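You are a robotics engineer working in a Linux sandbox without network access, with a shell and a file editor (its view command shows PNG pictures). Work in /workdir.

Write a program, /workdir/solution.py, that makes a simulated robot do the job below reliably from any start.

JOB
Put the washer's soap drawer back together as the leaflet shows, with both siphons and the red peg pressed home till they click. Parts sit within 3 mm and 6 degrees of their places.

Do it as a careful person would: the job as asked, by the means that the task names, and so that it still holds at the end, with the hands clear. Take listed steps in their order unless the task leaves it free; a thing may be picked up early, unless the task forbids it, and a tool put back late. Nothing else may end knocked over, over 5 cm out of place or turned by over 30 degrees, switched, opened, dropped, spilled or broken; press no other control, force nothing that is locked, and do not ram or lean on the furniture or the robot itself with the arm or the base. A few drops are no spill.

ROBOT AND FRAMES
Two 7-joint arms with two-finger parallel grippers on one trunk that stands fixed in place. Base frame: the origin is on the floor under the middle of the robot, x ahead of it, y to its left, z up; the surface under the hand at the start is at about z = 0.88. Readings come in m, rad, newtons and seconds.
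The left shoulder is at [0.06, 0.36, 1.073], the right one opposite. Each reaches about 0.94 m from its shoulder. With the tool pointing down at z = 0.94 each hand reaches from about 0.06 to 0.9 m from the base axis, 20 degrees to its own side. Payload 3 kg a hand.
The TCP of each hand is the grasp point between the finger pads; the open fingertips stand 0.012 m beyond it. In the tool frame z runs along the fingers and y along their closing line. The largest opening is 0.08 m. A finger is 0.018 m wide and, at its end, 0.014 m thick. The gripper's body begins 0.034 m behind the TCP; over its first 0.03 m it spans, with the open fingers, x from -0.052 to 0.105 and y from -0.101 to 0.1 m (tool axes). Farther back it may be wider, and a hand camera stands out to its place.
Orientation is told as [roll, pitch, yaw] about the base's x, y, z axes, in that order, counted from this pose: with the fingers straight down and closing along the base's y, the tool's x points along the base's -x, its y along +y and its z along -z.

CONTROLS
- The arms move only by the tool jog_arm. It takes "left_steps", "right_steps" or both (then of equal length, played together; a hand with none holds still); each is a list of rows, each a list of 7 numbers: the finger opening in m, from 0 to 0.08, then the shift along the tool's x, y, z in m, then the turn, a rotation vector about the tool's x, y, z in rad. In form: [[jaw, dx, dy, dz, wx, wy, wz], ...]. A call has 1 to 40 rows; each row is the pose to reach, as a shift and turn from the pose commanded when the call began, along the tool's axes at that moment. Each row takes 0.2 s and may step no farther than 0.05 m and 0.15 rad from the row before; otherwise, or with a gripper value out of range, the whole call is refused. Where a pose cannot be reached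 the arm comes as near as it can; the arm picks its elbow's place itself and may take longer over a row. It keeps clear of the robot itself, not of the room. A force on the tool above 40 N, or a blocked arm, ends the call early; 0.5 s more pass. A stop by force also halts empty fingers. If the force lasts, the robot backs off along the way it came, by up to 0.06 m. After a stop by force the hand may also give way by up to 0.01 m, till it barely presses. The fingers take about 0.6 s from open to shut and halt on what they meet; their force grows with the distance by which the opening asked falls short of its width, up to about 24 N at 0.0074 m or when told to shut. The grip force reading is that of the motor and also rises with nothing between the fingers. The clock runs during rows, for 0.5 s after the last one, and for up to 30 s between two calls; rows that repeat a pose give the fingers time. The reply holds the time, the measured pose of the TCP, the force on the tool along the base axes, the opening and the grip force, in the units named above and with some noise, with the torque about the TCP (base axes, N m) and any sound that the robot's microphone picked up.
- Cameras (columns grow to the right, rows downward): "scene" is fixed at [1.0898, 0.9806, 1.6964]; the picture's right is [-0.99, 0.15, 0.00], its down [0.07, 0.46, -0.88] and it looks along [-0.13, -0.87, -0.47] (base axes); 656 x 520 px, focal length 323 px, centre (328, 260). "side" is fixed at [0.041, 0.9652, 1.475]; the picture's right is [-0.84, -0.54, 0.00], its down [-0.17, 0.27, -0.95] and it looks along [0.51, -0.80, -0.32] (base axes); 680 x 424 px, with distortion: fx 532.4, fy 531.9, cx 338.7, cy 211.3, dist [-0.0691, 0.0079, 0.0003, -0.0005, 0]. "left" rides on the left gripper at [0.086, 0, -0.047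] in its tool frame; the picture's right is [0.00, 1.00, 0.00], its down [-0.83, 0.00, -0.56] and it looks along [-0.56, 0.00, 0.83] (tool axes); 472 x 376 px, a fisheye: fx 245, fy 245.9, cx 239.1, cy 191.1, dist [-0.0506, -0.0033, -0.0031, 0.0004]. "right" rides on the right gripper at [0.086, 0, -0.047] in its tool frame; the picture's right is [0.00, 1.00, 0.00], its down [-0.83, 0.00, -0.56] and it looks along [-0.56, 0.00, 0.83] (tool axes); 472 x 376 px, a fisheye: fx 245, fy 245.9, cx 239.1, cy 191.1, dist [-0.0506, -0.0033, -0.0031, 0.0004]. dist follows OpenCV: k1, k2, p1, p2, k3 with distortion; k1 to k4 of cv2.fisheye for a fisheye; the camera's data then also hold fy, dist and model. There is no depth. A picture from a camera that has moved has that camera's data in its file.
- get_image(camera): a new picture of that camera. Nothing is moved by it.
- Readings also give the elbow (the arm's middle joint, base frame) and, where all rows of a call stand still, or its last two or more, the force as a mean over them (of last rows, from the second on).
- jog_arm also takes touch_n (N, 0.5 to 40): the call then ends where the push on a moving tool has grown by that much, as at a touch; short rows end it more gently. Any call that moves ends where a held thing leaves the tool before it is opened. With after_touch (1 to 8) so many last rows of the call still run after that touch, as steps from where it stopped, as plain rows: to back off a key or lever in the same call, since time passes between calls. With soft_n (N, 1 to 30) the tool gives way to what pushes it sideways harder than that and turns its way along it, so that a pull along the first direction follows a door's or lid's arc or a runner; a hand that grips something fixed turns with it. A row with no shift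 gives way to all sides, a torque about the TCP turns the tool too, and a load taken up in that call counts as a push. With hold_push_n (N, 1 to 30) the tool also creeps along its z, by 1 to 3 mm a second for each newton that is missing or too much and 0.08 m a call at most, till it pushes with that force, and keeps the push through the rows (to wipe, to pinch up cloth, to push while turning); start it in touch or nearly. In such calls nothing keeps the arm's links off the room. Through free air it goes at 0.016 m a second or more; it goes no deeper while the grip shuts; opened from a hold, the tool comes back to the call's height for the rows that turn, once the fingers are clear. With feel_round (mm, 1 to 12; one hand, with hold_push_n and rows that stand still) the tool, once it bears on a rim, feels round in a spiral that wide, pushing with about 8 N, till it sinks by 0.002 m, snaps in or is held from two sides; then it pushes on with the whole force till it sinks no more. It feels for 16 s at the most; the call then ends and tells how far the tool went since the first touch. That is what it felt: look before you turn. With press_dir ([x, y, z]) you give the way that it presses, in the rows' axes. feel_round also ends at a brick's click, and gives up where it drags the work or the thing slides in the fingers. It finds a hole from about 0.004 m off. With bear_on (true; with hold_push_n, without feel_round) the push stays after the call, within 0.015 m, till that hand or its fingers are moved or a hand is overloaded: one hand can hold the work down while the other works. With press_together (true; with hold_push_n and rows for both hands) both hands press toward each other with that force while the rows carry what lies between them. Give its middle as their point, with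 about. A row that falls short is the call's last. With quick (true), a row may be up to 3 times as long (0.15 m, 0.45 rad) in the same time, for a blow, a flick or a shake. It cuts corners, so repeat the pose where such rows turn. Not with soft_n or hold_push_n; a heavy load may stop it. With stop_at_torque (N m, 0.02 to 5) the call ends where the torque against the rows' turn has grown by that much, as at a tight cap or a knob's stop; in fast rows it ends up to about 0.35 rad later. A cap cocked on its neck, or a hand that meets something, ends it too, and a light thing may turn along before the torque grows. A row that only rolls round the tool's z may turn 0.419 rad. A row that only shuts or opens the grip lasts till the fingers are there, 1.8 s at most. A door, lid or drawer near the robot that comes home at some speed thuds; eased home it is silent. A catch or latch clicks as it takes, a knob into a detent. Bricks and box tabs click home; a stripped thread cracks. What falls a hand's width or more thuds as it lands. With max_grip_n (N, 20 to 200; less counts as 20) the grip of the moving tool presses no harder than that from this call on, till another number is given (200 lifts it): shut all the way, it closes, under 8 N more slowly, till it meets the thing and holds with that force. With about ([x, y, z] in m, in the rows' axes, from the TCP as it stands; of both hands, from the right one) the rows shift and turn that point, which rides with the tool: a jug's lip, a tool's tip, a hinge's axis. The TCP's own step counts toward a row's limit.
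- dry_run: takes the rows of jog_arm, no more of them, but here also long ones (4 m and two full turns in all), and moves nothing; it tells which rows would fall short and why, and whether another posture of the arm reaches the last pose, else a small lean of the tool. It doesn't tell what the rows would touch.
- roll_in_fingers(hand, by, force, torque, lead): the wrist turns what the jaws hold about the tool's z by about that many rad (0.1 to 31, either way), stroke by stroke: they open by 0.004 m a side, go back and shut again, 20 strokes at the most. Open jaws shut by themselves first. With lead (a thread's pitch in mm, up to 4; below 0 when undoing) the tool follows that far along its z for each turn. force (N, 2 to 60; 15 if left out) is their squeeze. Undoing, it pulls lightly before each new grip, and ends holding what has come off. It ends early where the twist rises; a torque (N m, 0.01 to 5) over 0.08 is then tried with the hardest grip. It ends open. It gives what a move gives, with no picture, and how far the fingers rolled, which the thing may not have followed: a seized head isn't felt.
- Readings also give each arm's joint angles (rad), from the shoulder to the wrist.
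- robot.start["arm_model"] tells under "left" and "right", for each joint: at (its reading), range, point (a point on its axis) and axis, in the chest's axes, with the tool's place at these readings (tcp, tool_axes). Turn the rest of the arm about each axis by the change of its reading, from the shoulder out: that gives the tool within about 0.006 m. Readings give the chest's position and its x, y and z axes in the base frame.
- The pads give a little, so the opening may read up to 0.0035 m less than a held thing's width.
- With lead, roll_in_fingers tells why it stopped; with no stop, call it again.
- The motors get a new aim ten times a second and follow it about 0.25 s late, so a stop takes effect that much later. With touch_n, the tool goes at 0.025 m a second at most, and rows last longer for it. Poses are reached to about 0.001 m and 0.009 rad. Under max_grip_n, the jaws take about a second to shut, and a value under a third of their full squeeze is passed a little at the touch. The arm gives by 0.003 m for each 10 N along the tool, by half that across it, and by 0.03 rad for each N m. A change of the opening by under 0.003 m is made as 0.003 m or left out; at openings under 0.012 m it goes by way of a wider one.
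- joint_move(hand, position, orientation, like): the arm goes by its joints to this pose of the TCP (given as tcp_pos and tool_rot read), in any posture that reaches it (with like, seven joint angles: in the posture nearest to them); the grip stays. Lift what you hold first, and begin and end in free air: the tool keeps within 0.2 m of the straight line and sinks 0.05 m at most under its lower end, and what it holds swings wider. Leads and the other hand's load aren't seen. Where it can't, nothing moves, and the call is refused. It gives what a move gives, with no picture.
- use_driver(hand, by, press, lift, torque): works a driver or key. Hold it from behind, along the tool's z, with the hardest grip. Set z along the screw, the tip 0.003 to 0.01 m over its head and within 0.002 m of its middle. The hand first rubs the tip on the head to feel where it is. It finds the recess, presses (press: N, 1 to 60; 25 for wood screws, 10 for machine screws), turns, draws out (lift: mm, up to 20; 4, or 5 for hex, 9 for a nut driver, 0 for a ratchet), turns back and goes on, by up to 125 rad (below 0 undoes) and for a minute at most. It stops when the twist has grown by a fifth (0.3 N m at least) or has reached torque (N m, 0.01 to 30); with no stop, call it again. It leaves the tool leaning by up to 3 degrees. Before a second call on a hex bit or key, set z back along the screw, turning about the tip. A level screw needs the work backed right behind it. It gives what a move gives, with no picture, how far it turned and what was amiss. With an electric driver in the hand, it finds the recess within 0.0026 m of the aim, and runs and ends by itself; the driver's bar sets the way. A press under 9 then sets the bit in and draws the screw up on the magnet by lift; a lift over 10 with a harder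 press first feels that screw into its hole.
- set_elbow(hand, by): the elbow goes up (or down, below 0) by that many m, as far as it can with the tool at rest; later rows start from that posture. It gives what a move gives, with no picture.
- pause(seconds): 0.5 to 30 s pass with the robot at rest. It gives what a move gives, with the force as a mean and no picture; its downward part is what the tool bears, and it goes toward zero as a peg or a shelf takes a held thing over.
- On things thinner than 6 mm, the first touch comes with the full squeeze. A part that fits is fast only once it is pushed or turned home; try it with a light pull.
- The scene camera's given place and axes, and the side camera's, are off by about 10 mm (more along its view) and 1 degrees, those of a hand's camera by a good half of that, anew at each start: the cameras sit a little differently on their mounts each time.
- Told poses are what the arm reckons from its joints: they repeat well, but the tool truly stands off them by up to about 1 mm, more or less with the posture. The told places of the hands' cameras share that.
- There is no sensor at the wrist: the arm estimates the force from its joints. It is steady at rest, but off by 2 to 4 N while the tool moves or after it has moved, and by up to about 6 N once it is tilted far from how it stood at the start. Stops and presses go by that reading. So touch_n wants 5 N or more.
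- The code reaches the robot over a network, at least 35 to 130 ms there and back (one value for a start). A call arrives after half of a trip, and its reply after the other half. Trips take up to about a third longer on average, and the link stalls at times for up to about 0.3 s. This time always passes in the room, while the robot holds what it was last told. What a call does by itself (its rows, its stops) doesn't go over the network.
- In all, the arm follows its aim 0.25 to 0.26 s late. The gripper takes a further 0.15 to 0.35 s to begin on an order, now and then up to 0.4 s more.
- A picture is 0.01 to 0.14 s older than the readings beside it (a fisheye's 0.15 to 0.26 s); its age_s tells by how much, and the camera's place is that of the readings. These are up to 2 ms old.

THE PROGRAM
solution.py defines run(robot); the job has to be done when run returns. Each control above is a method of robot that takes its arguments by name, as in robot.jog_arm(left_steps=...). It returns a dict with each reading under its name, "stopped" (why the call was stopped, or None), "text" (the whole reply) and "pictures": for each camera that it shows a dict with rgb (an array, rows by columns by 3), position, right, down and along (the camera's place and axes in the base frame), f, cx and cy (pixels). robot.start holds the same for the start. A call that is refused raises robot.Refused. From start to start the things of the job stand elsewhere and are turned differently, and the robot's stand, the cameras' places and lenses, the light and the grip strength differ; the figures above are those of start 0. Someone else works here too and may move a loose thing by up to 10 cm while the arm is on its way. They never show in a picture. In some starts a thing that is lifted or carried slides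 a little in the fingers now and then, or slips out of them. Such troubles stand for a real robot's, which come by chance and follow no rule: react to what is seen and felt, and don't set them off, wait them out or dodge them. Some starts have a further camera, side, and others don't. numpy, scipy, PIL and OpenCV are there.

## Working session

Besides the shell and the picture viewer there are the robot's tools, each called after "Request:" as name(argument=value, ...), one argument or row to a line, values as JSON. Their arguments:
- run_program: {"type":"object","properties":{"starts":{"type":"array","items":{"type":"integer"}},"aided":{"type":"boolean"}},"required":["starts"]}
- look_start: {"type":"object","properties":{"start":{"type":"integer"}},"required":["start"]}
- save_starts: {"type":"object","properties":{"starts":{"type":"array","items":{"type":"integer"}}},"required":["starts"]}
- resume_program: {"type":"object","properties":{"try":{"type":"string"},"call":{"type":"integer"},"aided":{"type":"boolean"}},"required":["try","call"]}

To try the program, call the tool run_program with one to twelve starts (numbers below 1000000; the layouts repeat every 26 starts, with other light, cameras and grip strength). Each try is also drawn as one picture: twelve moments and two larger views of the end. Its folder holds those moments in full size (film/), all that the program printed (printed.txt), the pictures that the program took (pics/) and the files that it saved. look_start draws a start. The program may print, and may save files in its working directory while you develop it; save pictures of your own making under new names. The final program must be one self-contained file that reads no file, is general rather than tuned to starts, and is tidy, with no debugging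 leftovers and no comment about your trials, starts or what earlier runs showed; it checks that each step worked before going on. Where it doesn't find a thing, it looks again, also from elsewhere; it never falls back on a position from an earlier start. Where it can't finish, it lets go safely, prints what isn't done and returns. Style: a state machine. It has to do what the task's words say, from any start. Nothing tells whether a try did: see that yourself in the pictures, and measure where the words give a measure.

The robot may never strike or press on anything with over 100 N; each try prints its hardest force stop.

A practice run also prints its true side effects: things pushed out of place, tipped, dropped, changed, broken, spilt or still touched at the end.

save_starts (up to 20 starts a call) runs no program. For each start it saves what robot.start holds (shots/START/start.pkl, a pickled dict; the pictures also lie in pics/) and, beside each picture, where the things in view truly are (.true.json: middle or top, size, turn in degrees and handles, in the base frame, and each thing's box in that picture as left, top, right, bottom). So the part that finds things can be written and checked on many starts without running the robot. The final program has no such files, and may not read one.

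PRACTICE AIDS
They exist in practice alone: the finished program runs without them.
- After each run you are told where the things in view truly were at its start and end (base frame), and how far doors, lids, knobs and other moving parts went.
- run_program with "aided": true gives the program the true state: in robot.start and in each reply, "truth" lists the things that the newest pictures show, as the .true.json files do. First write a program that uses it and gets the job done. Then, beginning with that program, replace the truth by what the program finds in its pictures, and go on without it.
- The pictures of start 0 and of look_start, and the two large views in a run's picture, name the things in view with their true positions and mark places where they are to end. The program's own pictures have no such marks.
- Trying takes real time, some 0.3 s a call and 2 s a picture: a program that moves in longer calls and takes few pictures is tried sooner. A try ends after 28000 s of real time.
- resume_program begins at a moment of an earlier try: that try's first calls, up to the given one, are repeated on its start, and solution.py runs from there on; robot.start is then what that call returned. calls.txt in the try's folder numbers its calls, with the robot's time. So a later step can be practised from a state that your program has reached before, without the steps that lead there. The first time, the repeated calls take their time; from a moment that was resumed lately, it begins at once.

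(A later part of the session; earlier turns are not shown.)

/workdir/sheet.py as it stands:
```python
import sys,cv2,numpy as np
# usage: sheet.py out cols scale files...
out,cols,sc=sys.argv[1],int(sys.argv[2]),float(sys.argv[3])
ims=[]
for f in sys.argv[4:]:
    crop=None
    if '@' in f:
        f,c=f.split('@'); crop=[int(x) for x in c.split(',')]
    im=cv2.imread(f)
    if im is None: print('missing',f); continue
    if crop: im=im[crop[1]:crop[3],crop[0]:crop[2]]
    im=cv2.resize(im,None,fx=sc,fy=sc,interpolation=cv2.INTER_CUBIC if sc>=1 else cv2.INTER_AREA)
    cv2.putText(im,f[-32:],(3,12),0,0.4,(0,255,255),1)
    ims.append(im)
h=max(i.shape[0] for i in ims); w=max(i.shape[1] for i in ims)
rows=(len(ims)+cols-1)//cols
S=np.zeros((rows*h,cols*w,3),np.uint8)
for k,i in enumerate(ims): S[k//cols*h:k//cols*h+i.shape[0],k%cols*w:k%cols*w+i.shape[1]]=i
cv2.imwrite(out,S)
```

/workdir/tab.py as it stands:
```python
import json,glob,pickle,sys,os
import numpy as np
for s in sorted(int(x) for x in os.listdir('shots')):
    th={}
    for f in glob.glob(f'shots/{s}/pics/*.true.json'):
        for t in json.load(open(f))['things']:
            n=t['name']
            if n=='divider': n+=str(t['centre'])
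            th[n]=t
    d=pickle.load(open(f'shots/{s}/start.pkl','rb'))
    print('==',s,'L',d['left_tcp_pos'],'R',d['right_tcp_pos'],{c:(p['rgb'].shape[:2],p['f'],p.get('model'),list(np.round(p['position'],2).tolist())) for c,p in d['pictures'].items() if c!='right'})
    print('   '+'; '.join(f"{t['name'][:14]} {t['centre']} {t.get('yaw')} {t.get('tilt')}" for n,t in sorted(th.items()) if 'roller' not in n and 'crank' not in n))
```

View /workdir/start0/pics/000_scene.png

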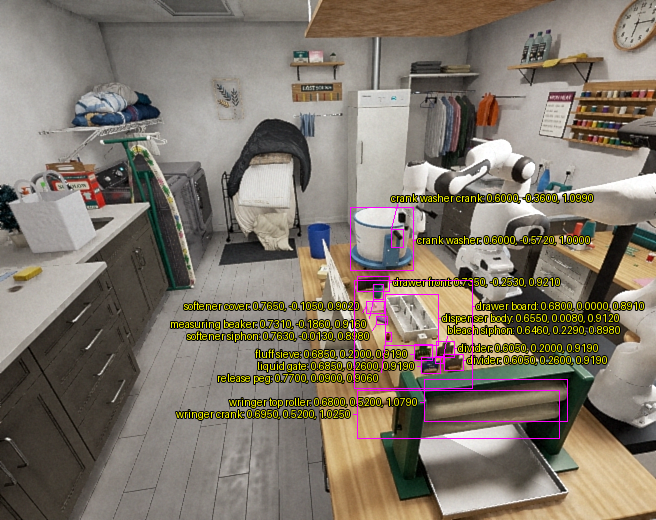

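```bash
cd /workdir; ls runs/005_start0/pics runs/006_start0/pics | grep png | tr '\n' ' '; python3 tab.py | head -60; cat shots/0/pics/000_scene.true.json | head -c 2500
```

```text
000_left.png 000_right.png 000_scene.png 000_side.png 005_left.png 007_left.png 009_left.png 011_left.png 013_left.png 016_left.png 018_left.png 020_left.png 023_left.png 026_left.png 029_left.png 031_left.png 033_left.png 035_left.png 038_left.png 040_left.png 000_left.png 000_right.png 000_scene.png 000_side.png 005_right.png 007_right.png 009_right.png 012_right.png 014_right.png 016_right.png 018_right.png 021_right.png 023_right.png 026_right.png 028_right.png 030_right.png 033_right.png 035_right.png 037_right.png 040_right.png 042_right.png 046_left.png 049_left.png 051_left.png 053_left.png 056_left.png 058_left.png 060_left.png 063_left.png 065_left.png 068_left.png 070_left.png == 0 L [0.5727, 0.2446, 1.168] R [0.591, -0.2284, 1.1725] {'scene': ((520, 656), 323.0, None, [1.09, 0.98, 1.7]), 'left': ((376, 472), 245.0, 'fisheye', [0.49, 0.24, 1.21]), 'side': ((424, 680), 532.4, 'radial', [0.04, 0.97, 1.48])}
   bleach siphon [0.646, 0.229, 0.898] 25.0 90; dispenser body [0.655, 0.008, 0.912] -90.0 0; divider [0.605, 0.2, 0.919] -90.0 0; divider [0.605, 0.26, 0.919] -90.0 0; drawer board [0.68, 0.0, 0.891] -90.0 0; drawer front [0.735, -0.253, 0.921] -90.0 0; fluff sieve [0.685, 0.2, 0.919] -90.0 0; liquid gate [0.685, 0.26, 0.919] -90.0 0; measuring beak [0.731, -0.186, 0.916] -109.0 0; release peg [0.77, 0.09, 0.906] -90.0 180; softener cover [0.765, -0.105, 0.902] -90.0 0; softener sipho [0.763, -0.013, 0.898] -47.0 90
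== 1 L [0.6118, 0.2987, 1.1364] R [0.5315, -0.1579, 1.2415] {'scene': ((520, 656), 247.0, None, [-0.07, -0.0, 1.52]), 'left': ((376, 472), 245.0, 'fisheye', [0.53, 0.3, 1.18]), 'side': ((424, 680), 412.8, 'radial', [0.62, 0.81, 1.59])}
   bleach siphon [0.662, 0.124, 0.898] -124.0 90; dispenser body [0.655, -0.042, 0.912] -90.0 0; divider [0.605, 0.15, 0.919] -90.0 0; divider [0.605, 0.21, 0.919] -90.0 0; drawer board [0.68, -0.05, 0.891] -90.0 0; drawer front [0.746, -0.231, 0.921] 77.0 0; fluff sieve [0.685, 0.15, 0.919] -90.0 0; liquid gate [0.685, 0.21, 0.919] -90.0 0; measuring beak [0.659, -0.31, 0.916] -46.0 0; release peg [0.77, 0.04, 0.906] -90.0 180; softener cover [0.765, -0.155, 0.902] -90.0 0; softener sipho [0.688, 0.295, 0.889] -46.0 90
== 2 L [0.6185, 0.2798, 1.1947] R [0.5931, -0.1631, 1.1789] {'scene': ((520, 656), 252.5, None, [-0.07, 0.0, 1.51]), 'left': ((376, 472), 245.0, 'fisheye', [0.53, 0.28, 1.24]), 'side': ((424, 680), 334.9, 'radial', [0.6, 0.75, 1.82])}
   bleach siphon [0.765, -0.012, 0.898] 65.0 90; dispenser body [0.655, 0.008, 0.912] -90.0 0; divider [0.605, 0.2, 0.919] -90.0 0; divider [0.605, 0.26, 0.919] -90.0 0; drawer board [0.68, 0.0, 0.891] -90.0 0; drawer front [0.735, -0.253, 0.921] -90.0 0; drawer leaflet [0.94, -0.007, 1.023] -92.0 0; fluff sieve [0.685, 0.2, 0.919] -90.0 0; liquid gate [0.685, 0.26, 0.919] -90.0 0; measuring beak [0.732, -0.199, 0.916] 178.0 0; release peg [0.77, 0.09, 0.906] -90.0 180; softener cover [0.765, -0.105, 0.902] -90.0 0; softener sipho [0.537, 0.033, 0.895] -168.0 112
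== 3 L [0.6312, 0.2101, 1.2376] R [0.4987, -0.2342, 1.2282] {'scene': ((520, 656), 714.3, None, [0.23, 0.69, 1.27]), 'left': ((376, 472), 245.0, 'fisheye', [0.55, 0.21, 1.28]), 'side': ((424, 680), 532.4, 'radial', [-0.21, 1.29, 1.39])}
   bleach siphon [0.787, -0.122, 0.898] -112.0 90; dispenser body [0.655, 0.008, 0.912] -90.0 0; divider [0.605, 0.2, 0.919] -90.0 0; divider [0.605, 0.26, 0.919] -90.0 0; drawer board [0.68, 0.0, 0.891] -90.0 0; drawer front [0.668, -0.345, 0.893] -109.0 86; fluff sieve [0.685, 0.2, 0.919] -90.0 0; liquid gate [0.685, 0.26, 0.919] -90.0 0; measuring beak [0.639, -0.183, 0.916] 6.0 0; release peg [0.77, 0.09, 0.906] -90.0 180; softener cover [0.719, -0.179, 0.902] 125.0 0; softener sipho [0.727, 0.347, 0.889] 140.0 90
== 4 L [0.4936, 0.2348, 1.1621] R [0.541, -0.2511, 1.1985] {'scene': ((520, 656), 308.6, None, [-0.07, -0.01, 1.52]), 'left': ((376, 472), 245.0, 'fisheye', [0.41, 0.23, 1.21]), 'side': ((424, 680), 330.6, 'radial', [0.71, 0.75, 1.76])}
   bleach siphon [0.777, 0.311, 0.889] 121.0 90; dispenser body [0.705, -0.042, 0.912] -90.0 0; divider [0.655, 0.15, 0.919] -90.0 0; divider [0.655, 0.21, 0.919] -90.0 0; drawer board [0.73, -0.05, 0.891] -90.0 0; drawer front [0.783, -0.382, 0.893] -91.0 90; fluff sieve [0.735, 0.15, 0.919] -90.0 0; liquid gate [0.735, 0.21, 0.919] -90.0 0; measuring beak [0.84, -0.255, 0.916] -66.0 0; release peg [0.82, 0.04, 0.906] -90.0 180; softener cover [0.815, -0.155, 0.902] -90.0 0; softener sipho [0.762, 0.242, 0.898] -4.0 89
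== 5 L [0.5226, 0.191, 1.1458] R [0.5962, -0.2529, 1.1383] {'scene': ((520, 656), 543.0, None, [0.36, 0.61, 1.48]), 'left': ((376, 472), 245.0, 'fisheye', [0.44, 0.19, 1.19])}
   bleach siphon [0.82, 0.1, 0.908] -90.0 0; dispenser body [0.705, -0.092, 0.912] -90.0 0; divider [0.655, 0.1, 0.919] -90.0 0; divider [0.655, 0.16, 0.919] -90.0 0; drawer board [0.73, -0.1, 0.891] -90.0 0; drawer front [0.706, -0.374, 0.921] -31.0 0; drawer leaflet [0.97, -0.122, 1.023] -90.0 0; fluff sieve [0.735, 0.1, 0.919] -90.0 0; liquid gate [0.735, 0.16, 0.919] -90.0 0; measuring beak [0.812, -0.148, 0.916] -133.0 0; release peg [0.82, -0.01, 0.906] -90.0 180; softener cover [0.822, -0.281, 0.902] 104.0 0; softener sipho [0.777, 0.197, 0.898] -79.0 90
== 6 L [0.4871, 0.2785, 1.1438] R [0.5566, -0.1819, 1.1634] {'scene': ((520, 656), 353.7, None, [1.28, 0.73, 2.25]), 'left': ((376, 472), 245.0, 'fisheye', [0.4, 0.28, 1.19]), 'side': ((424, 680), 490.2, 'radial', [0.43, 0.8, 1.42])}
   bleach siphon [0.704, 0.162, 0.898] -2.0 90; dispenser body [0.655, 0.008, 0.912] -90.0 0; divider [0.605, 0.2, 0.919] -90.0 0; divider [0.605, 0.26, 0.919] -90.0 0; drawer board [0.68, 0.0, 0.891] -90.0 0; drawer front [0.682, -0.229, 0.921] -23.0 0; fluff sieve [0.685, 0.2, 0.919] -90.0 0; liquid gate [0.685, 0.26, 0.919] -90.0 0; measuring beak [0.605, -0.215, 0.916] -90.0 0; release peg [0.77, 0.09, 0.906] -90.0 180; softener cover [0.779, -0.179, 0.902] -16.0 0; softener sipho [0.65, 0.169, 0.898] -118.0 90
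== 7 L [0.4885, 0.2741, 1.1697] R [0.4939, -0.1869, 1.2054] {'scene': ((520, 656), 714.3, None, [-0.25, 1.15, 1.49]), 'left': ((376, 472), 245.0, 'fisheye', [0.4, 0.27, 1.22]), 'side': ((424, 680), 308.1, 'radial', [1.13, 0.66, 2.21])}
   bleach siphon [0.73, 0.245, 0.898] -175.0 90; dispenser body [0.705, -0.042, 0.912] -90.0 0; divider [0.655, 0.15, 0.919] -90.0 0; divider [0.655, 0.21, 0.919] -90.0 0; drawer board [0.73, -0.05, 0.891] -90.0 0; drawer front [0.717, -0.286, 0.921] 168.0 0; fluff sieve [0.735, 0.15, 0.919] -90.0 0; liquid gate [0.735, 0.21, 0.919] -90.0 0; measuring beak [0.655, -0.265, 0.916] -90.0 0; release peg [0.82, 0.04, 0.906] -90.0 180; softener cover [0.817, -0.094, 0.902] 177.0 0; softener sipho [0.713, 0.117, 0.898] 95.0 90
== 8 L [0.5226, 0.2142, 1.2169] R [0.5648, -0.1653, 1.1653] {'scene': ((520, 656), 478.2, None, [0.81, 1.0, 2.3]), 'left': ((376, 472), 245.0, 'fisheye', [0.44, 0.21, 1.26]), 'side': ((424, 680), 532.4, 'radial', [-0.81, 1.4, 1.66])}
   bleach siphon [0.845, 0.032, 0.889] -166.0 90; dispenser body [0.655, 0.008, 0.912] -90.0 0; divider [0.605, 0.2, 0.919] -90.0 0; divider [0.605, 0.26, 0.919] -90.0 0; drawer board [0.68, 0.0, 0.891] -90.0 0; drawer front [0.692, -0.269, 0.921] 85.0 0; drawer leaflet [0.929, -0.01, 1.023] -92.0 0; fluff sieve [0.685, 0.2, 0.919] -90.0 0; liquid gate [0.685, 0.26, 0.919] -90.0 0; measuring beak [0.793, -0.204, 0.916] 177.0 0; release peg [0.77, 0.09, 0.906] -90.0 180; softener cover [0.765, -0.105, 0.902] -90.0 0; softener sipho [0.744, 0.038, 0.898] 164.0 90
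== 9 L [0.5344, 0.231, 1.241] R [0.5238, -0.2495, 1.1972] {'scene': ((520, 656), 273.0, None, [-0.07, -0.01, 1.52]), 'left': ((376, 472), 245.0, 'fisheye', [0.45, 0.23, 1.29]), 'side': ((424, 680), 423.2, 'radial', [0.56, 1.05, 2.02])}
   bleach siphon [0.775, 0.028, 0.898] -143.0 90; dispenser body [0.655, 0.008, 0.912] -90.0 0; divider [0.605, 0.2, 0.919] -90.0 0; divider [0.605, 0.26, 0.919] -90.0 0; drawer board [0.68, 0.0, 0.891] -90.0 0; drawer front [0.677, -0.346, 0.893] -106.0 86; fluff sieve [0.685, 0.2, 0.919] -90.0 0; liquid gate [0.685, 0.26, 0.919] -90.0 0; measuring beak [0.707, -0.166, 0.916] -158.0 0; release peg [0.77, 0.09, 0.906] -90.0 180; softener cover [0.774, -0.037, 0.902] -78.0 0; softener sipho [0.659, 0.166, 0.898] -167.0 90
== 10 L [0.6215, 0.2107, 1.2126] R [0.5642, -0.2676, 1.1405] {'scene': ((520, 656), 640.8, None, [0.23, 0.6, 1.34]), 'left': ((376, 472), 245.0, 'fisheye', [0.54, 0.21, 1.26]), 'side': ((424, 680), 446.5, 'radial', [1.01, 1.15, 2.02])}
   bleach siphon [0.863, -0.053, 0.898] 37.0 90; dispenser body [0.705, -0.042, 0.912] -90.0 0; divider [0.655, 0.15, 0.919] -90.0 0; divider [0.655, 0.21, 0.919] -90.0 0; drawer board [0.73, -0.05, 0.891] -90.0 0; drawer front [0.719, -0.341, 0.921] -87.0 0; fluff sieve [0.735, 0.15, 0.919] -90.0 0; liquid gate [0.735, 0.21, 0.919] -90.0 0; measuring beak [0.541, -0.055, 0.9] 84.0 87; release peg [0.82, 0.04, 0.906] -90.0 180; softener cover [0.734, -0.244, 0.902] 171.0 0; softener sipho [0.676, 0.237, 0.898] 162.0 90
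== 11 L [0.6267, 0.1799, 1.1905] R [0.5977, -0.3478, 1.1455] {'scene': ((520, 656), 286.1, None, [-0.07, -0.02, 1.51]), 'left': ((376, 472), 245.0, 'fisheye', [0.54, 0.18, 1.24]), 'side': ((424, 680), 465.1, 'radial', [1.0, 1.11, 1.93])}
   bleach siphon [0.761, -0.129, 0.898] 3.0 90; dispenser body [0.655, -0.142, 0.912] -90.0 0; divider [0.605, 0.05, 0.919] -90.0 0; divider [0.605, 0.11, 0.919] -90.0 0; drawer board [0.68, -0.15, 0.891] -90.0 0; drawer front [0.725, -0.357, 0.921] 77.0 0; fluff sieve [0.685, 0.05, 0.919] -90.0 0; liquid gate [0.685, 0.11, 0.919] -90.0 0; measuring beak [0.699, -0.437, 0.916] 149.0 0; release peg [0.77, -0.06, 0.906] -90.0 180; scrubbing brus [0.9, -0.45, 0.9] -165.0 0; softener cover [0.765, -0.255, 0.902] -90.0 0; softener sipho [0.77, 0.11, 0.908] -90.0 0
== 12 L [0.4775, 0.1906, 1.2295] R [0.6329, -0.2461, 1.1858] {'scene': ((520, 656), 714.3, None, [-0.19, 1.15, 1.78]), 'left': ((376, 472), 245.0, 'fisheye', [0.39, 0.19, 1.28]), 'side': ((424, 680), 449.6, 'radial', [0.21, 0.61, 1.36])}
   bleach siphon [0.77, 0.15, 0.908] -90.0 0; dispenser body [0.655, -0.042, 0.912] -90.0 0; divider [0.605, 0.15, 0.919] -90.0 0; divider [0.605, 0.21, 0.919] -90.0 0; drawer board [0.68, -0.05, 0.891] -90.0 0; drawer front [0.735, -0.303, 0.921] -90.0 0; drawer leaflet [0.92, -0.05, 1.023] -90.0 0; fluff sieve [0.685, 0.15, 0.919] -90.0 0; liquid gate [0.685, 0.21, 0.919] -90.0 0; measuring beak [0.665, -0.251, 0.916] 4.0 0; release peg [0.77, 0.04, 0.906] -90.0 180; scrubbing brus [0.9, -0.35, 0.9] -165.0 0; softener cover [0.784, -0.221, 0.902] 116.0 0; softener sipho [0.588, 0.242, 0.898] -167.0 90
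== 13 L [0.519, 0.2376, 1.1516] R [0.5522, -0.128, 1.2135] {'scene': ((520, 656), 275.5, None, [-0.07, -0.0, 1.52]), 'left': ((376, 472), 245.0, 'fisheye', [0.43, 0.24, 1.2]), 'side': ((424, 680), 423.4, 'radial', [0.45, 0.78, 1.49])}
   bleach siphon [0.77, 0.2, 0.908] -90.0 0; dispenser body [0.655, 0.008, 0.912] -90.0 0; divider [0.605, 0.2, 0.919] -90.0 0; divider [0.605, 0.26, 0.919] -90.0 0; drawer board [0.68, 0.0, 0.891] -90.0 0; drawer front [0.667, -0.225, 0.921] -164.0 0; fluff sieve [0.685, 0.2, 0.919] -90.0 0; liquid gate [0.685, 0.26, 0.919] -90.0 0; measuring beak [0.773, -0.188, 0.916] 101.0 0; release peg [0.77, 0.09, 0.906] -90.0 180; softener cover [0.765, -0.105, 0.902] -90.0 0; softener sipho [0.778, -0.009, 0.898] 8.0 90
== 14 L [0.5427, 0.1203, 1.1971] R [0.508, -0.4347, 1.1591] {'scene': ((520, 656), 325.2, None, [-0.08, -0.03, 1.5]), 'left': ((376, 472), 245.0, 'fisheye', [0.46, 0.12, 1.24]), 'side': ((424, 680), 512.8, 'radial', [0.04, 0.8, 1.64])}
   bleach siphon [0.763, -0.17, 0.898] 13.0 90; dispenser body [0.605, -0.142, 0.912] -90.0 0; divider [0.555, 0.05, 0.919] -90.0 0; divider [0.555, 0.11, 0.919] -90.0 0; drawer board [0.63, -0.15, 0.891] -90.0 0; drawer front [0.606, -0.419, 0.921] -2.0 0; fluff sieve [0.635, 0.05, 0.919] -90.0 0; liquid gate [0.635, 0.11, 0.919] -90.0 0; measuring beak [0.555, -0.365, 0.916] -90.0 0; release peg [0.72, -0.06, 0.906] -90.0 180; softener cover [0.715, -0.333, 0.902] -142.0 0; softener sipho [0.72, 0.11, 0.908] -90.0 0
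== 15 L [0.5979, 0.2328, 1.2115] R [0.5227, -0.3034, 1.1525] {'scene': ((520, 656), 274.5, None, [-0.07, -0.0, 1.52]), 'left': ((376, 472), 245.0, 'fisheye', [0.51, 0.23, 1.26]), 'side': ((424, 680), 532.4, 'radial', [0.59, 1.17, 1.55])}
   bleach siphon [0.802, -0.082, 0.898] -72.0 90; dispenser body [0.705, -0.042, 0.912] -90.0 0; divider [0.655, 0.15, 0.919] -90.0 0; divider [0.655, 0.21, 0.919] -90.0 0; drawer board [0.73, -0.05, 0.891] -90.0 0; drawer front [0.785, -0.303, 0.921] -90.0 0; fluff sieve [0.735, 0.15, 0.919] -90.0 0; liquid gate [0.735, 0.21, 0.919] -90.0 0; measuring beak [0.685, -0.206, 0.916] 176.0 0; release peg [0.82, 0.04, 0.906] -90.0 180; softener cover [0.815, -0.155, 0.902] -90.0 0; softener sipho [0.626, 0.264, 0.894] 53.0 73
== 16 L [0.4117, 0.5888, 1.1367] R [0.5459, -0.3431, 1.1813] {'scene': ((520, 656), 483.9, None, [0.75, 0.89, 2.21]), 'left': ((376, 472), 245.0, 'fisheye', [0.33, 0.59, 1.18]), 'side': ((424, 680), 532.4, 'radial', [0.04, 0.4, 2.21])}
   bleach siphon [0.82, -0.201, 0.898] -170.0 90; dispenser body [0.705, -0.142, 0.912] -90.0 0; divider [0.655, 0.05, 0.919] -90.0 0; divider [0.655, 0.11, 0.919] -90.0 0; drawer board [0.73, -0.15, 0.891] -90.0 0; drawer front [0.68, -0.394, 0.921] -5.0 0; fluff sieve [0.735, 0.05, 0.919] -90.0 0; liquid gate [0.735, 0.11, 0.919] -90.0 0; measuring beak [0.821, -0.502, 0.9] 178.0 87; release peg [0.82, -0.06, 0.906] -90.0 180; softener cover [0.815, -0.255, 0.902] -90.0 0; softener sipho [0.701, 0.143, 0.898] 84.0 90
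== 17 L [0.4986, 0.1839, 1.2279] R [0.5394, -0.297, 1.216] {'scene': ((520, 656), 714.3, None, [0.13, 0.51, 1.27]), 'left': ((376, 472), 245.0, 'fisheye', [0.41, 0.18, 1.27]), 'side': ((424, 680), 532.4, 'radial', [-0.29, 1.04, 1.72])}
   bleach siphon [0.64, 0.188, 0.898] -110.0 90; dispenser body [0.655, -0.092, 0.912] -90.0 0; divider [0.605, 0.1, 0.919] -90.0 0; divider [0.605, 0.16, 0.919] -90.0 0; drawer board [0.68, -0.1, 0.891] -90.0 0; drawer front [0.685, -0.386, 0.921] 9.0 0; fluff sieve [0.685, 0.1, 0.919] -90.0 0; liquid gate [0.685, 0.16, 0.919] -90.0 0; measuring beak [0.614, -0.303, 0.916] 16.0 0; release peg [0.77, -0.01, 0.906] -90.0 180; softener cover [0.768, -0.239, 0.902] 15.0 0; softener sipho [0.79, -0.125, 0.898] -89.0 89
== 18 L [0.4755, 0.2433, 1.1791] R [0.5372, -0.1249, 1.1651] {'scene': ((520, 656), 714.3, None, [-0.19, 1.13, 1.97]), 'left': ((376, 472), 245.0, 'fisheye', [0.39, 0.24, 1.23]), 'side': ((424, 680), 340.8, 'radial', [1.01, 0.97, 1.67])}
   bleach siphon [0.669, 0.158, 0.898] -106.0 89; dispenser body [0.655, 0.008, 0.912] -90.0 0; divider [0.605, 0.2, 0.919] -90.0 0; divider [0.605, 0.26, 0.919] -90.0 0; drawer board [0.68, 0.0, 0.891] -90.0 0; drawer front [0.735, -0.253, 0.921] -90.0 0; fluff sieve [0.685, 0.2, 0.919] -90.0 0; liquid gate [0.685, 0.26, 0.919] -90.0 0; measuring beak [0.62, -0.25, 0.916] -173.0 0; release peg [0.77, 0.09, 0.906] -90.0 180; softener cover [0.762, -0.064, 0.902] 179.0 0; softener sipho [0.668, 0.314, 0.894] 51.0 73
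== 19 L [0.5384, 0.1313, 1.2074] R [0.5065, -0.2843, 1.1363] {'scene': ((520, 656), 504.8, None, [-0.03, 0.22, 1.62]), 'left': ((376, 472), 245.0, 'fisheye', [0.45, 0.13, 1.25]), 'side': ((424, 680), 312.7, 'radial', [1.17, 0.55, 2.25])}
   bleach siphon [0.641, 0.155, 0.897] 124.0 120; dispenser body [0.655, -0.142, 0.912] -90.0 0; divider [0.605, 0.05, 0.919] -90.0 0; divider [0.605, 0.11, 0.919] -90.0 0; drawer board [0.68, -0.15, 0.891] -90.0 0; drawer front [0.735, -0.403, 0.921] -90.0 0; fluff sieve [0.685, 0.05, 0.919] -90.0 0; liquid gate [0.685, 0.11, 0.919] -90.0 0; measuring beak [0.773, -0.17, 0.916] -148.0 0; release peg [0.77, -0.06, 0.906] -90.0 180; softener cover [0.69, -0.339, 0.902] -15.0 0; softener sipho [0.69, 0.147, 0.898] -79.0 90
== 20 L [0.5889, 0.232, 1.174] R [0.4959, -0.3197, 1.163] {'scene': ((520, 656), 289.9, None, [-0.07, -0.02, 1.51]), 'left': ((376, 472), 245.0, 'fisheye', [0.5, 0.23, 1.22]), 'side': ((424, 680), 328.0, 'radial', [1.12, 0.88, 1.8])}
   bleach siphon [0.795, -0.164, 0.898] 159.0 90; dispenser body [0.705, -0.042, 0.912] -90.0 0; divider [0.655, 0.15, 0.919] -90.0 0; divider [0.655, 0.21, 0.919] -90.0 0; drawer board [0.73, -0.05, 0.891] -90.0 0; drawer front [0.772, -0.345, 0.921] 55.0 0; fluff sieve [0.735, 0.15, 0.919] -90.0 0; liquid gate [0.735, 0.21, 0.919] -90.0 0; measuring beak [0.696, -0.225, 0.916] -120.0 0; release peg [0.82, 0.04, 0.906] -90.0 180; softener cover [0.823, -0.229, 0.902] -80.0 0; softener sipho [0.697, 0.25, 0.898] 54.0 90
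== 21 L [0.6278, 0.2372, 1.1949] R [0.4808, -0.2665, 1.1346] {'scene': ((520, 656), 434.0, None, [1.27, -0.5, 1.7]), 'left': ((376, 472), 245.0, 'fisheye', [0.54, 0.24, 1.24]), 'side': ((424, 680), 423.0, 'radial', [0.13, -1.14, 2.28])}
   bleach siphon [0.63, -0.2, 0.908] 90.0 0; divider [0.795, -0.2, 0.919] 90.0 0; divider [0.795, -0.26, 0.919] 90.0 0; drawer front [0.683, 0.301, 0.921] 99.0 0; drawer leaflet [0.457, 0.013, 1.023] 85.0 0; fluff sieve [0.715, -0.2, 0.919] 90.0 0; liquid gate [0.715, -0.26, 0.919] 90.0 0; measuring beak [0.755, 0.233, 0.916] -71.0 0; release peg [0.63, -0.09, 0.906] 90.0 180; scrubbing brus [0.5, 0.3, 0.9] 15.0 0; soap bar [0.47, 0.44, 0.897] 70.0 0; softener cover [0.648, 0.185, 0.902] 36.0 0; softener sipho [0.632, -0.028, 0.898] 20.0 90
== 22 L [0.5785, 0.2035, 1.1926] R [0.5382, -0.2032, 1.2044] {'scene': ((520, 656), 702.2, None, [0.06, 0.57, 1.31]), 'left': ((376, 472), 245.0, 'fisheye', [0.49, 0.2, 1.24]), 'side': ((424, 680), 532.4, 'radial', [-0.42, 1.13, 1.46])}
   bleach siphon [0.557, -0.025, 0.898] -36.0 89; dispenser body [0.655, 0.008, 0.912] -90.0 0; divider [0.605, 0.2, 0.919] -90.0 0; divider [0.605, 0.26, 0.919] -90.0 0; drawer board [0.68, 0.0, 0.891] -90.0 0; drawer front [0.67, -0.313, 0.92] 0.0 6; fluff sieve [0.685, 0.2, 0.919] -90.0 0; liquid gate [0.685, 0.26, 0.919] -90.0 0; measuring beak [0.743, -0.296, 0.916] 119.0 0; release peg [0.77, 0.09, 0.906] -90.0 180; softener cover [0.682, -0.185, 0.902] 78.0 0; softener sipho [0.613, 0.287, 0.898] -93.0 90
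== 23 L [0.5106, 0.353, 1.1597] R [0.524, -0.1861, 1.157] {'scene': ((520, 656), 338.7, None, [-0.07, -0.0, 1.51]), 'left': ((376, 472), 245.0, 'fisheye', [0.42, 0.35, 1.21]), 'side': ((424, 680), 399.1, 'radial', [1.24, 1.15, 2.28])}
   bleach siphon [0.752, 0.348, 0.898] 104.0 90; dispenser body [0.705, 0.058, 0.912] -90.0 0; divider [0.655, 0.25, 0.919] -90.0 0; divider [0.655, 0.31, 0.919] -90.0 0; drawer board [0.73, 0.05, 0.891] -90.0 0; drawer front [0.785, -0.203, 0.921] -90.0 0; fluff sieve [0.735, 0.25, 0.919] -90.0 0; liquid gate [0.735, 0.31, 0.919] -90.0 0; measuring beak [0.694, -0.141, 0.916] -115.0 0; release peg [0.82, 0.14, 0.906] -90.0 180; softener cover [0.835, -0.127, 0.902] 115.0 0; softener sipho [0.73, 0.278, 0.898] 173.0 90
== 24 L [0.584, 0.1726, 1.1829] R [0.5485, -0.3021, 1.1411] {'scene': ((520, 656), 441.7, None, [0.51, 0.63, 1.69]), 'left': ((376, 472), 245.0, 'fisheye', [0.5, 0.17, 1.23]), 'side': ((424, 680), 307.5, 'radial', [1.34, 0.92, 1.69])}
   bleach siphon [0.548, -0.085, 0.889] -4.0 90; dispenser body [0.705, -0.092, 0.912] -90.0 0; divider [0.655, 0.1, 0.919] -90.0 0; divider [0.655, 0.16, 0.919] -90.0 0; drawer board [0.73, -0.1, 0.891] -90.0 0; drawer front [0.769, -0.286, 0.921] 72.0 0; fluff sieve [0.735, 0.1, 0.919] -90.0 0; liquid gate [0.735, 0.16, 0.919] -90.0 0; measuring beak [0.82, -0.398, 0.916] -133.0 0; release peg [0.82, -0.01, 0.906] -90.0 180; softener cover [0.815, -0.205, 0.902] -90.0 0; softener sipho [0.714, 0.189, 0.898] -154.0 90
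== 25 L [0.514, 0.2564, 1.1651] R [0.6499, -0.1707, 1.2003] {'scene': ((520, 656), 470.5, None, [1.29, 1.09, 2.29]), 'left': ((376, 472), 245.0, 'fisheye', [0.43, 0.26, 1.21]), 'side': ((424, 680), 329.8, 'radial', [0.38, 0.61, 1.7])}
   bleach siphon [0.712, 0.305, 0.896] 124.0 116; dispenser body [0.705, 0.008, 0.912] -90.0 0; divider [0.655, 0.2, 0.919] -90.0 0; divider [0.655, 0.26, 0.919] -90.0 0; drawer board [0.73, 0.0, 0.891] -90.0 0; drawer front [0.785, -0.253, 0.921] -90.0 0; drawer leaflet [0.988, -0.026, 1.023] -86.0 0; fluff sieve [0.735, 0.2, 0.919] -90.0 0; liquid gate [0.735, 0.26, 0.919] -90.0 0; measuring beak [0.824, -0.098, 0.916] -18.0 0; release peg [0.82, 0.09, 0.906] -90.0 180; softener cover [0.831, -0.18, 0.902] 147.0 0; softener sipho [0.703, 0.167, 0.898] -58.0 90
== 26 L [0.5683, 0.3637, 1.2424] R [0.5057, -0.1632, 1.2439] {'scene': ((520, 656), 714.3, None, [0.29, 0.74, 1.34]), 'left': ((376, 472), 245.0, 'fisheye', [0.48, 0.36, 1.29])}
   bleach siphon [0.646, 0.228, 0.898] 25.0 90; dispenser body [0.655, 0.008, 0.912] -90.0 0; divider [0.605, 0.2, 0.919] -90.0 0; divider [0.605, 0.26, 0.919] -90.0 0; drawer board [0.68, 0.0, 0.891] -90.0 0; drawer front [0.735, -0.253, 0.921] -90.0 0; fluff sieve [0.685, 0.2, 0.919] -90.0 0; liquid gate [0.685, 0.26, 0.919] -90.0 0; measuring beak [0.731, -0.186, 0.916] -109.0 0; release peg [0.77, 0.09, 0.906] -90.0 180; softener cover [0.765, -0.105, 0.902] -90.0 0; softener sipho [0.763, -0.013, 0.898] -47.0 90
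== 27 L [0.6134, 0.3239, 1.1737] R [0.6028, -0.2663, 1.1395] {'scene': ((520, 656), 714.3, None, [-1.11, 1.81, 1.97]), 'left': ((376, 472), 245.0, 'fisheye', [0.53, 0.32, 1.22]), 'side': ((424, 680), 532.4, 'radial', [-0.4, 1.02, 1.69])}
   bleach siphon [0.662, 0.124, 0.898] -124.0 90; dispenser body [0.655, -0.042, 0.912] -90.0 0; divider [0.605, 0.15, 0.919] -90.0 0; divider [0.605, 0.21, 0.919] -90.0 0; drawer board [0.68, -0.05, 0.891] -90.0 0; drawer front [0.746, -0.231, 0.921] 77.0 0; fluff sieve [0.685, 0.15, 0.919] -90.0 0; liquid gate [0.685, 0.21, 0.919] -90.0 0; measuring beak [0.659, -0.31, 0.916] -46.0 0; release peg [0.77, 0.04, 0.906] -90.0 180; scrubbing brus [0.9, -0.35, 0.9] -165.0 0; softener cover [0.765, -0.155, 0.902] -90.0 0; softener sipho [0.688, 0.295, 0.889] -46.0 90
== 52 L [0.5495, 0.3024, 1.2102] R [0.5609, -0.1435, 1.1469] {'scene': ((520, 656), 714.3, None, [0.14, 0.62, 1.35]), 'left': ((376, 472), 245.0, 'fisheye', [0.46, 0.3, 1.26]), 'side': ((424, 680), 348.6, 'radial', [0.97, 0.94, 1.72])}
   bleach siphon [0.646, 0.228, 0.898] 25.0 90; dispenser body [0.655, 0.008, 0.912] -90.0 0; divider [0.605, 0.2, 0.919] -90.0 0; divider [0.605, 0.26, 0.919] -90.0 0; drawer board [0.68, 0.0, 0.891] -90.0 0; drawer front [0.735, -0.253, 0.921] -90.0 0; drawer leaflet [0.938, -0.022, 1.023] -93.0 0; fluff sieve [0.685, 0.2, 0.919] -90.0 0; liquid gate [0.685, 0.26, 0.919] -90.0 0; measuring beak [0.731, -0.186, 0.916] -109.0 0; release peg [0.77, 0.09, 0.906] -90.0 180; softener cover [0.765, -0.105, 0.902] -90.0 0; softener sipho [0.763, -0.013, 0.898] -47.0 90
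{"time_s": 0.0, "things": [{"name": "divider", "centre": [0.605, 0.26, 0.919], "size": [0.004, 0.057, 0.06], "yaw": -90.0, "tilt": 0, "foot_top_z": [0.889, 0.949], "box": [444, 354, 463, 370]}, {"name": "divider", "centre": [0.605, 0.2, 0.919], "size": [0.004, 0.057, 0.06], "yaw": -90.0, "tilt": 0, "foot_top_z": [0.889, 0.949], "box": [436, 341, 454, 357]}, {"name": "liquid gate", "centre": [0.685, 0.26, 0.919], "size": [0.004, 0.057, 0.06], "yaw": -90.0, "tilt": 0, "foot_top_z": [0.889, 0.949], "box": [421, 357, 440, 373]}, {"name": "fluff sieve", "centre": [0.685, 0.2, 0.919], "size": [0.004, 0.057, 0.06], "yaw": -90.0, "tilt": 0, "foot_top_z": [0.889, 0.949], "box": [414, 344, 432, 360]}, {"name": "softener cover", "centre": [0.765, -0.105, 0.902], "size": [0.06, 0.063, 0.027], "yaw": -90.0, "tilt": 0, "foot_top_z": [0.889, 0.916], "box": [366, 301, 384, 313]}, {"name": "measuring beaker", "centre": [0.731, -0.186, 0.916], "size": [0.042, 0.042, 0.055], "yaw": -109.0, "tilt": 0, "foot_top_z": [0.889, 0.944], "box": [373, 284, 383, 299]}, {"name": "drawer front", "centre": [0.735, -0.253, 0.921], "size": [0.027, 0.144, 0.064], "yaw": -90.0, "tilt": 0, "foot_top_z": [0.889, 0.953], "box": [357, 276, 389, 291]}, {"name": "softener siphon", "centre": [0.763, -0.013, 0.898], "size": [0.019, 0.019, 0.039], "yaw": -47.0, "tilt": 90, "foot_top_z": [0.889, 0.908], "box": [376, 316, 387, 324]}, {"name": "bleach siphon", "centre": [0.646, 0.229, 0.898], "size": [0.019, 0.019, 0.039], "yaw": 25.0, "tilt": 90, "foot_top_z": [0.889, 0.908], "box": [435, 356, 443, 363]}, {"name": "release peg", "centre": [0.77, 0.09, 0.906], "size": [0.018, 0.018, 0.035], "yaw": -90.0, "tilt": 180, "foot_top_z": [0.889, 0.924], "box": [385, 332, 391, 341]}, {"name": "crank washer crank", "centre": [0.6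, -0.36, 1.099], "handles": [[0.6, -0.345, 1.11]], "moves": "turns", "axis": [0.0, 1.0, 0.0], "pivot": [0.6, -0.39, 1.04], "now": -0.0, "shut_open": [0.0, 360.0], "box": [391, 229, 403, 247]}, {"name": "wringer top roller", "centre": [0.68, 0.52, 1.079], "moves": "turns", "axis": [1.0, 0.0, 0.0], "pivot": [0.68, 0.52, 1.079], "now": -0.0, "shut_open": [0.0, 360.0], "box": [424, 379, 567, 421]}, {"name": "wringer crank", "centre": [0.695, 0.52, 1.025], "handles": [[0.945, 0.52, 1.12]], "moves": "turns", "axis": [1.0, 0.0, 0.0], "pivot": [0.68, 0.52, 1.02], "now": 0.0, "shut_open": [0.0, 360.0], "box": [357, 390, 559, 438]}, {"name": "dispenser body", "centre": [0.655, 0.008, 0.912], "size
```

```bash
cd /workdir; python3 sheet.py v/a.png 4 1 runs/005_start0/pics/0{05,07,09,11,13,16,18,20,23,26,29,31,33,35,38,40}_left.png; python3 sheet.py v/b.png 4 1 runs/006_start0/pics/0{05,07,09,12,14,16,18,21,23,26,28,30,33,35,37,40}_right.png
```

```text
(no output)
```

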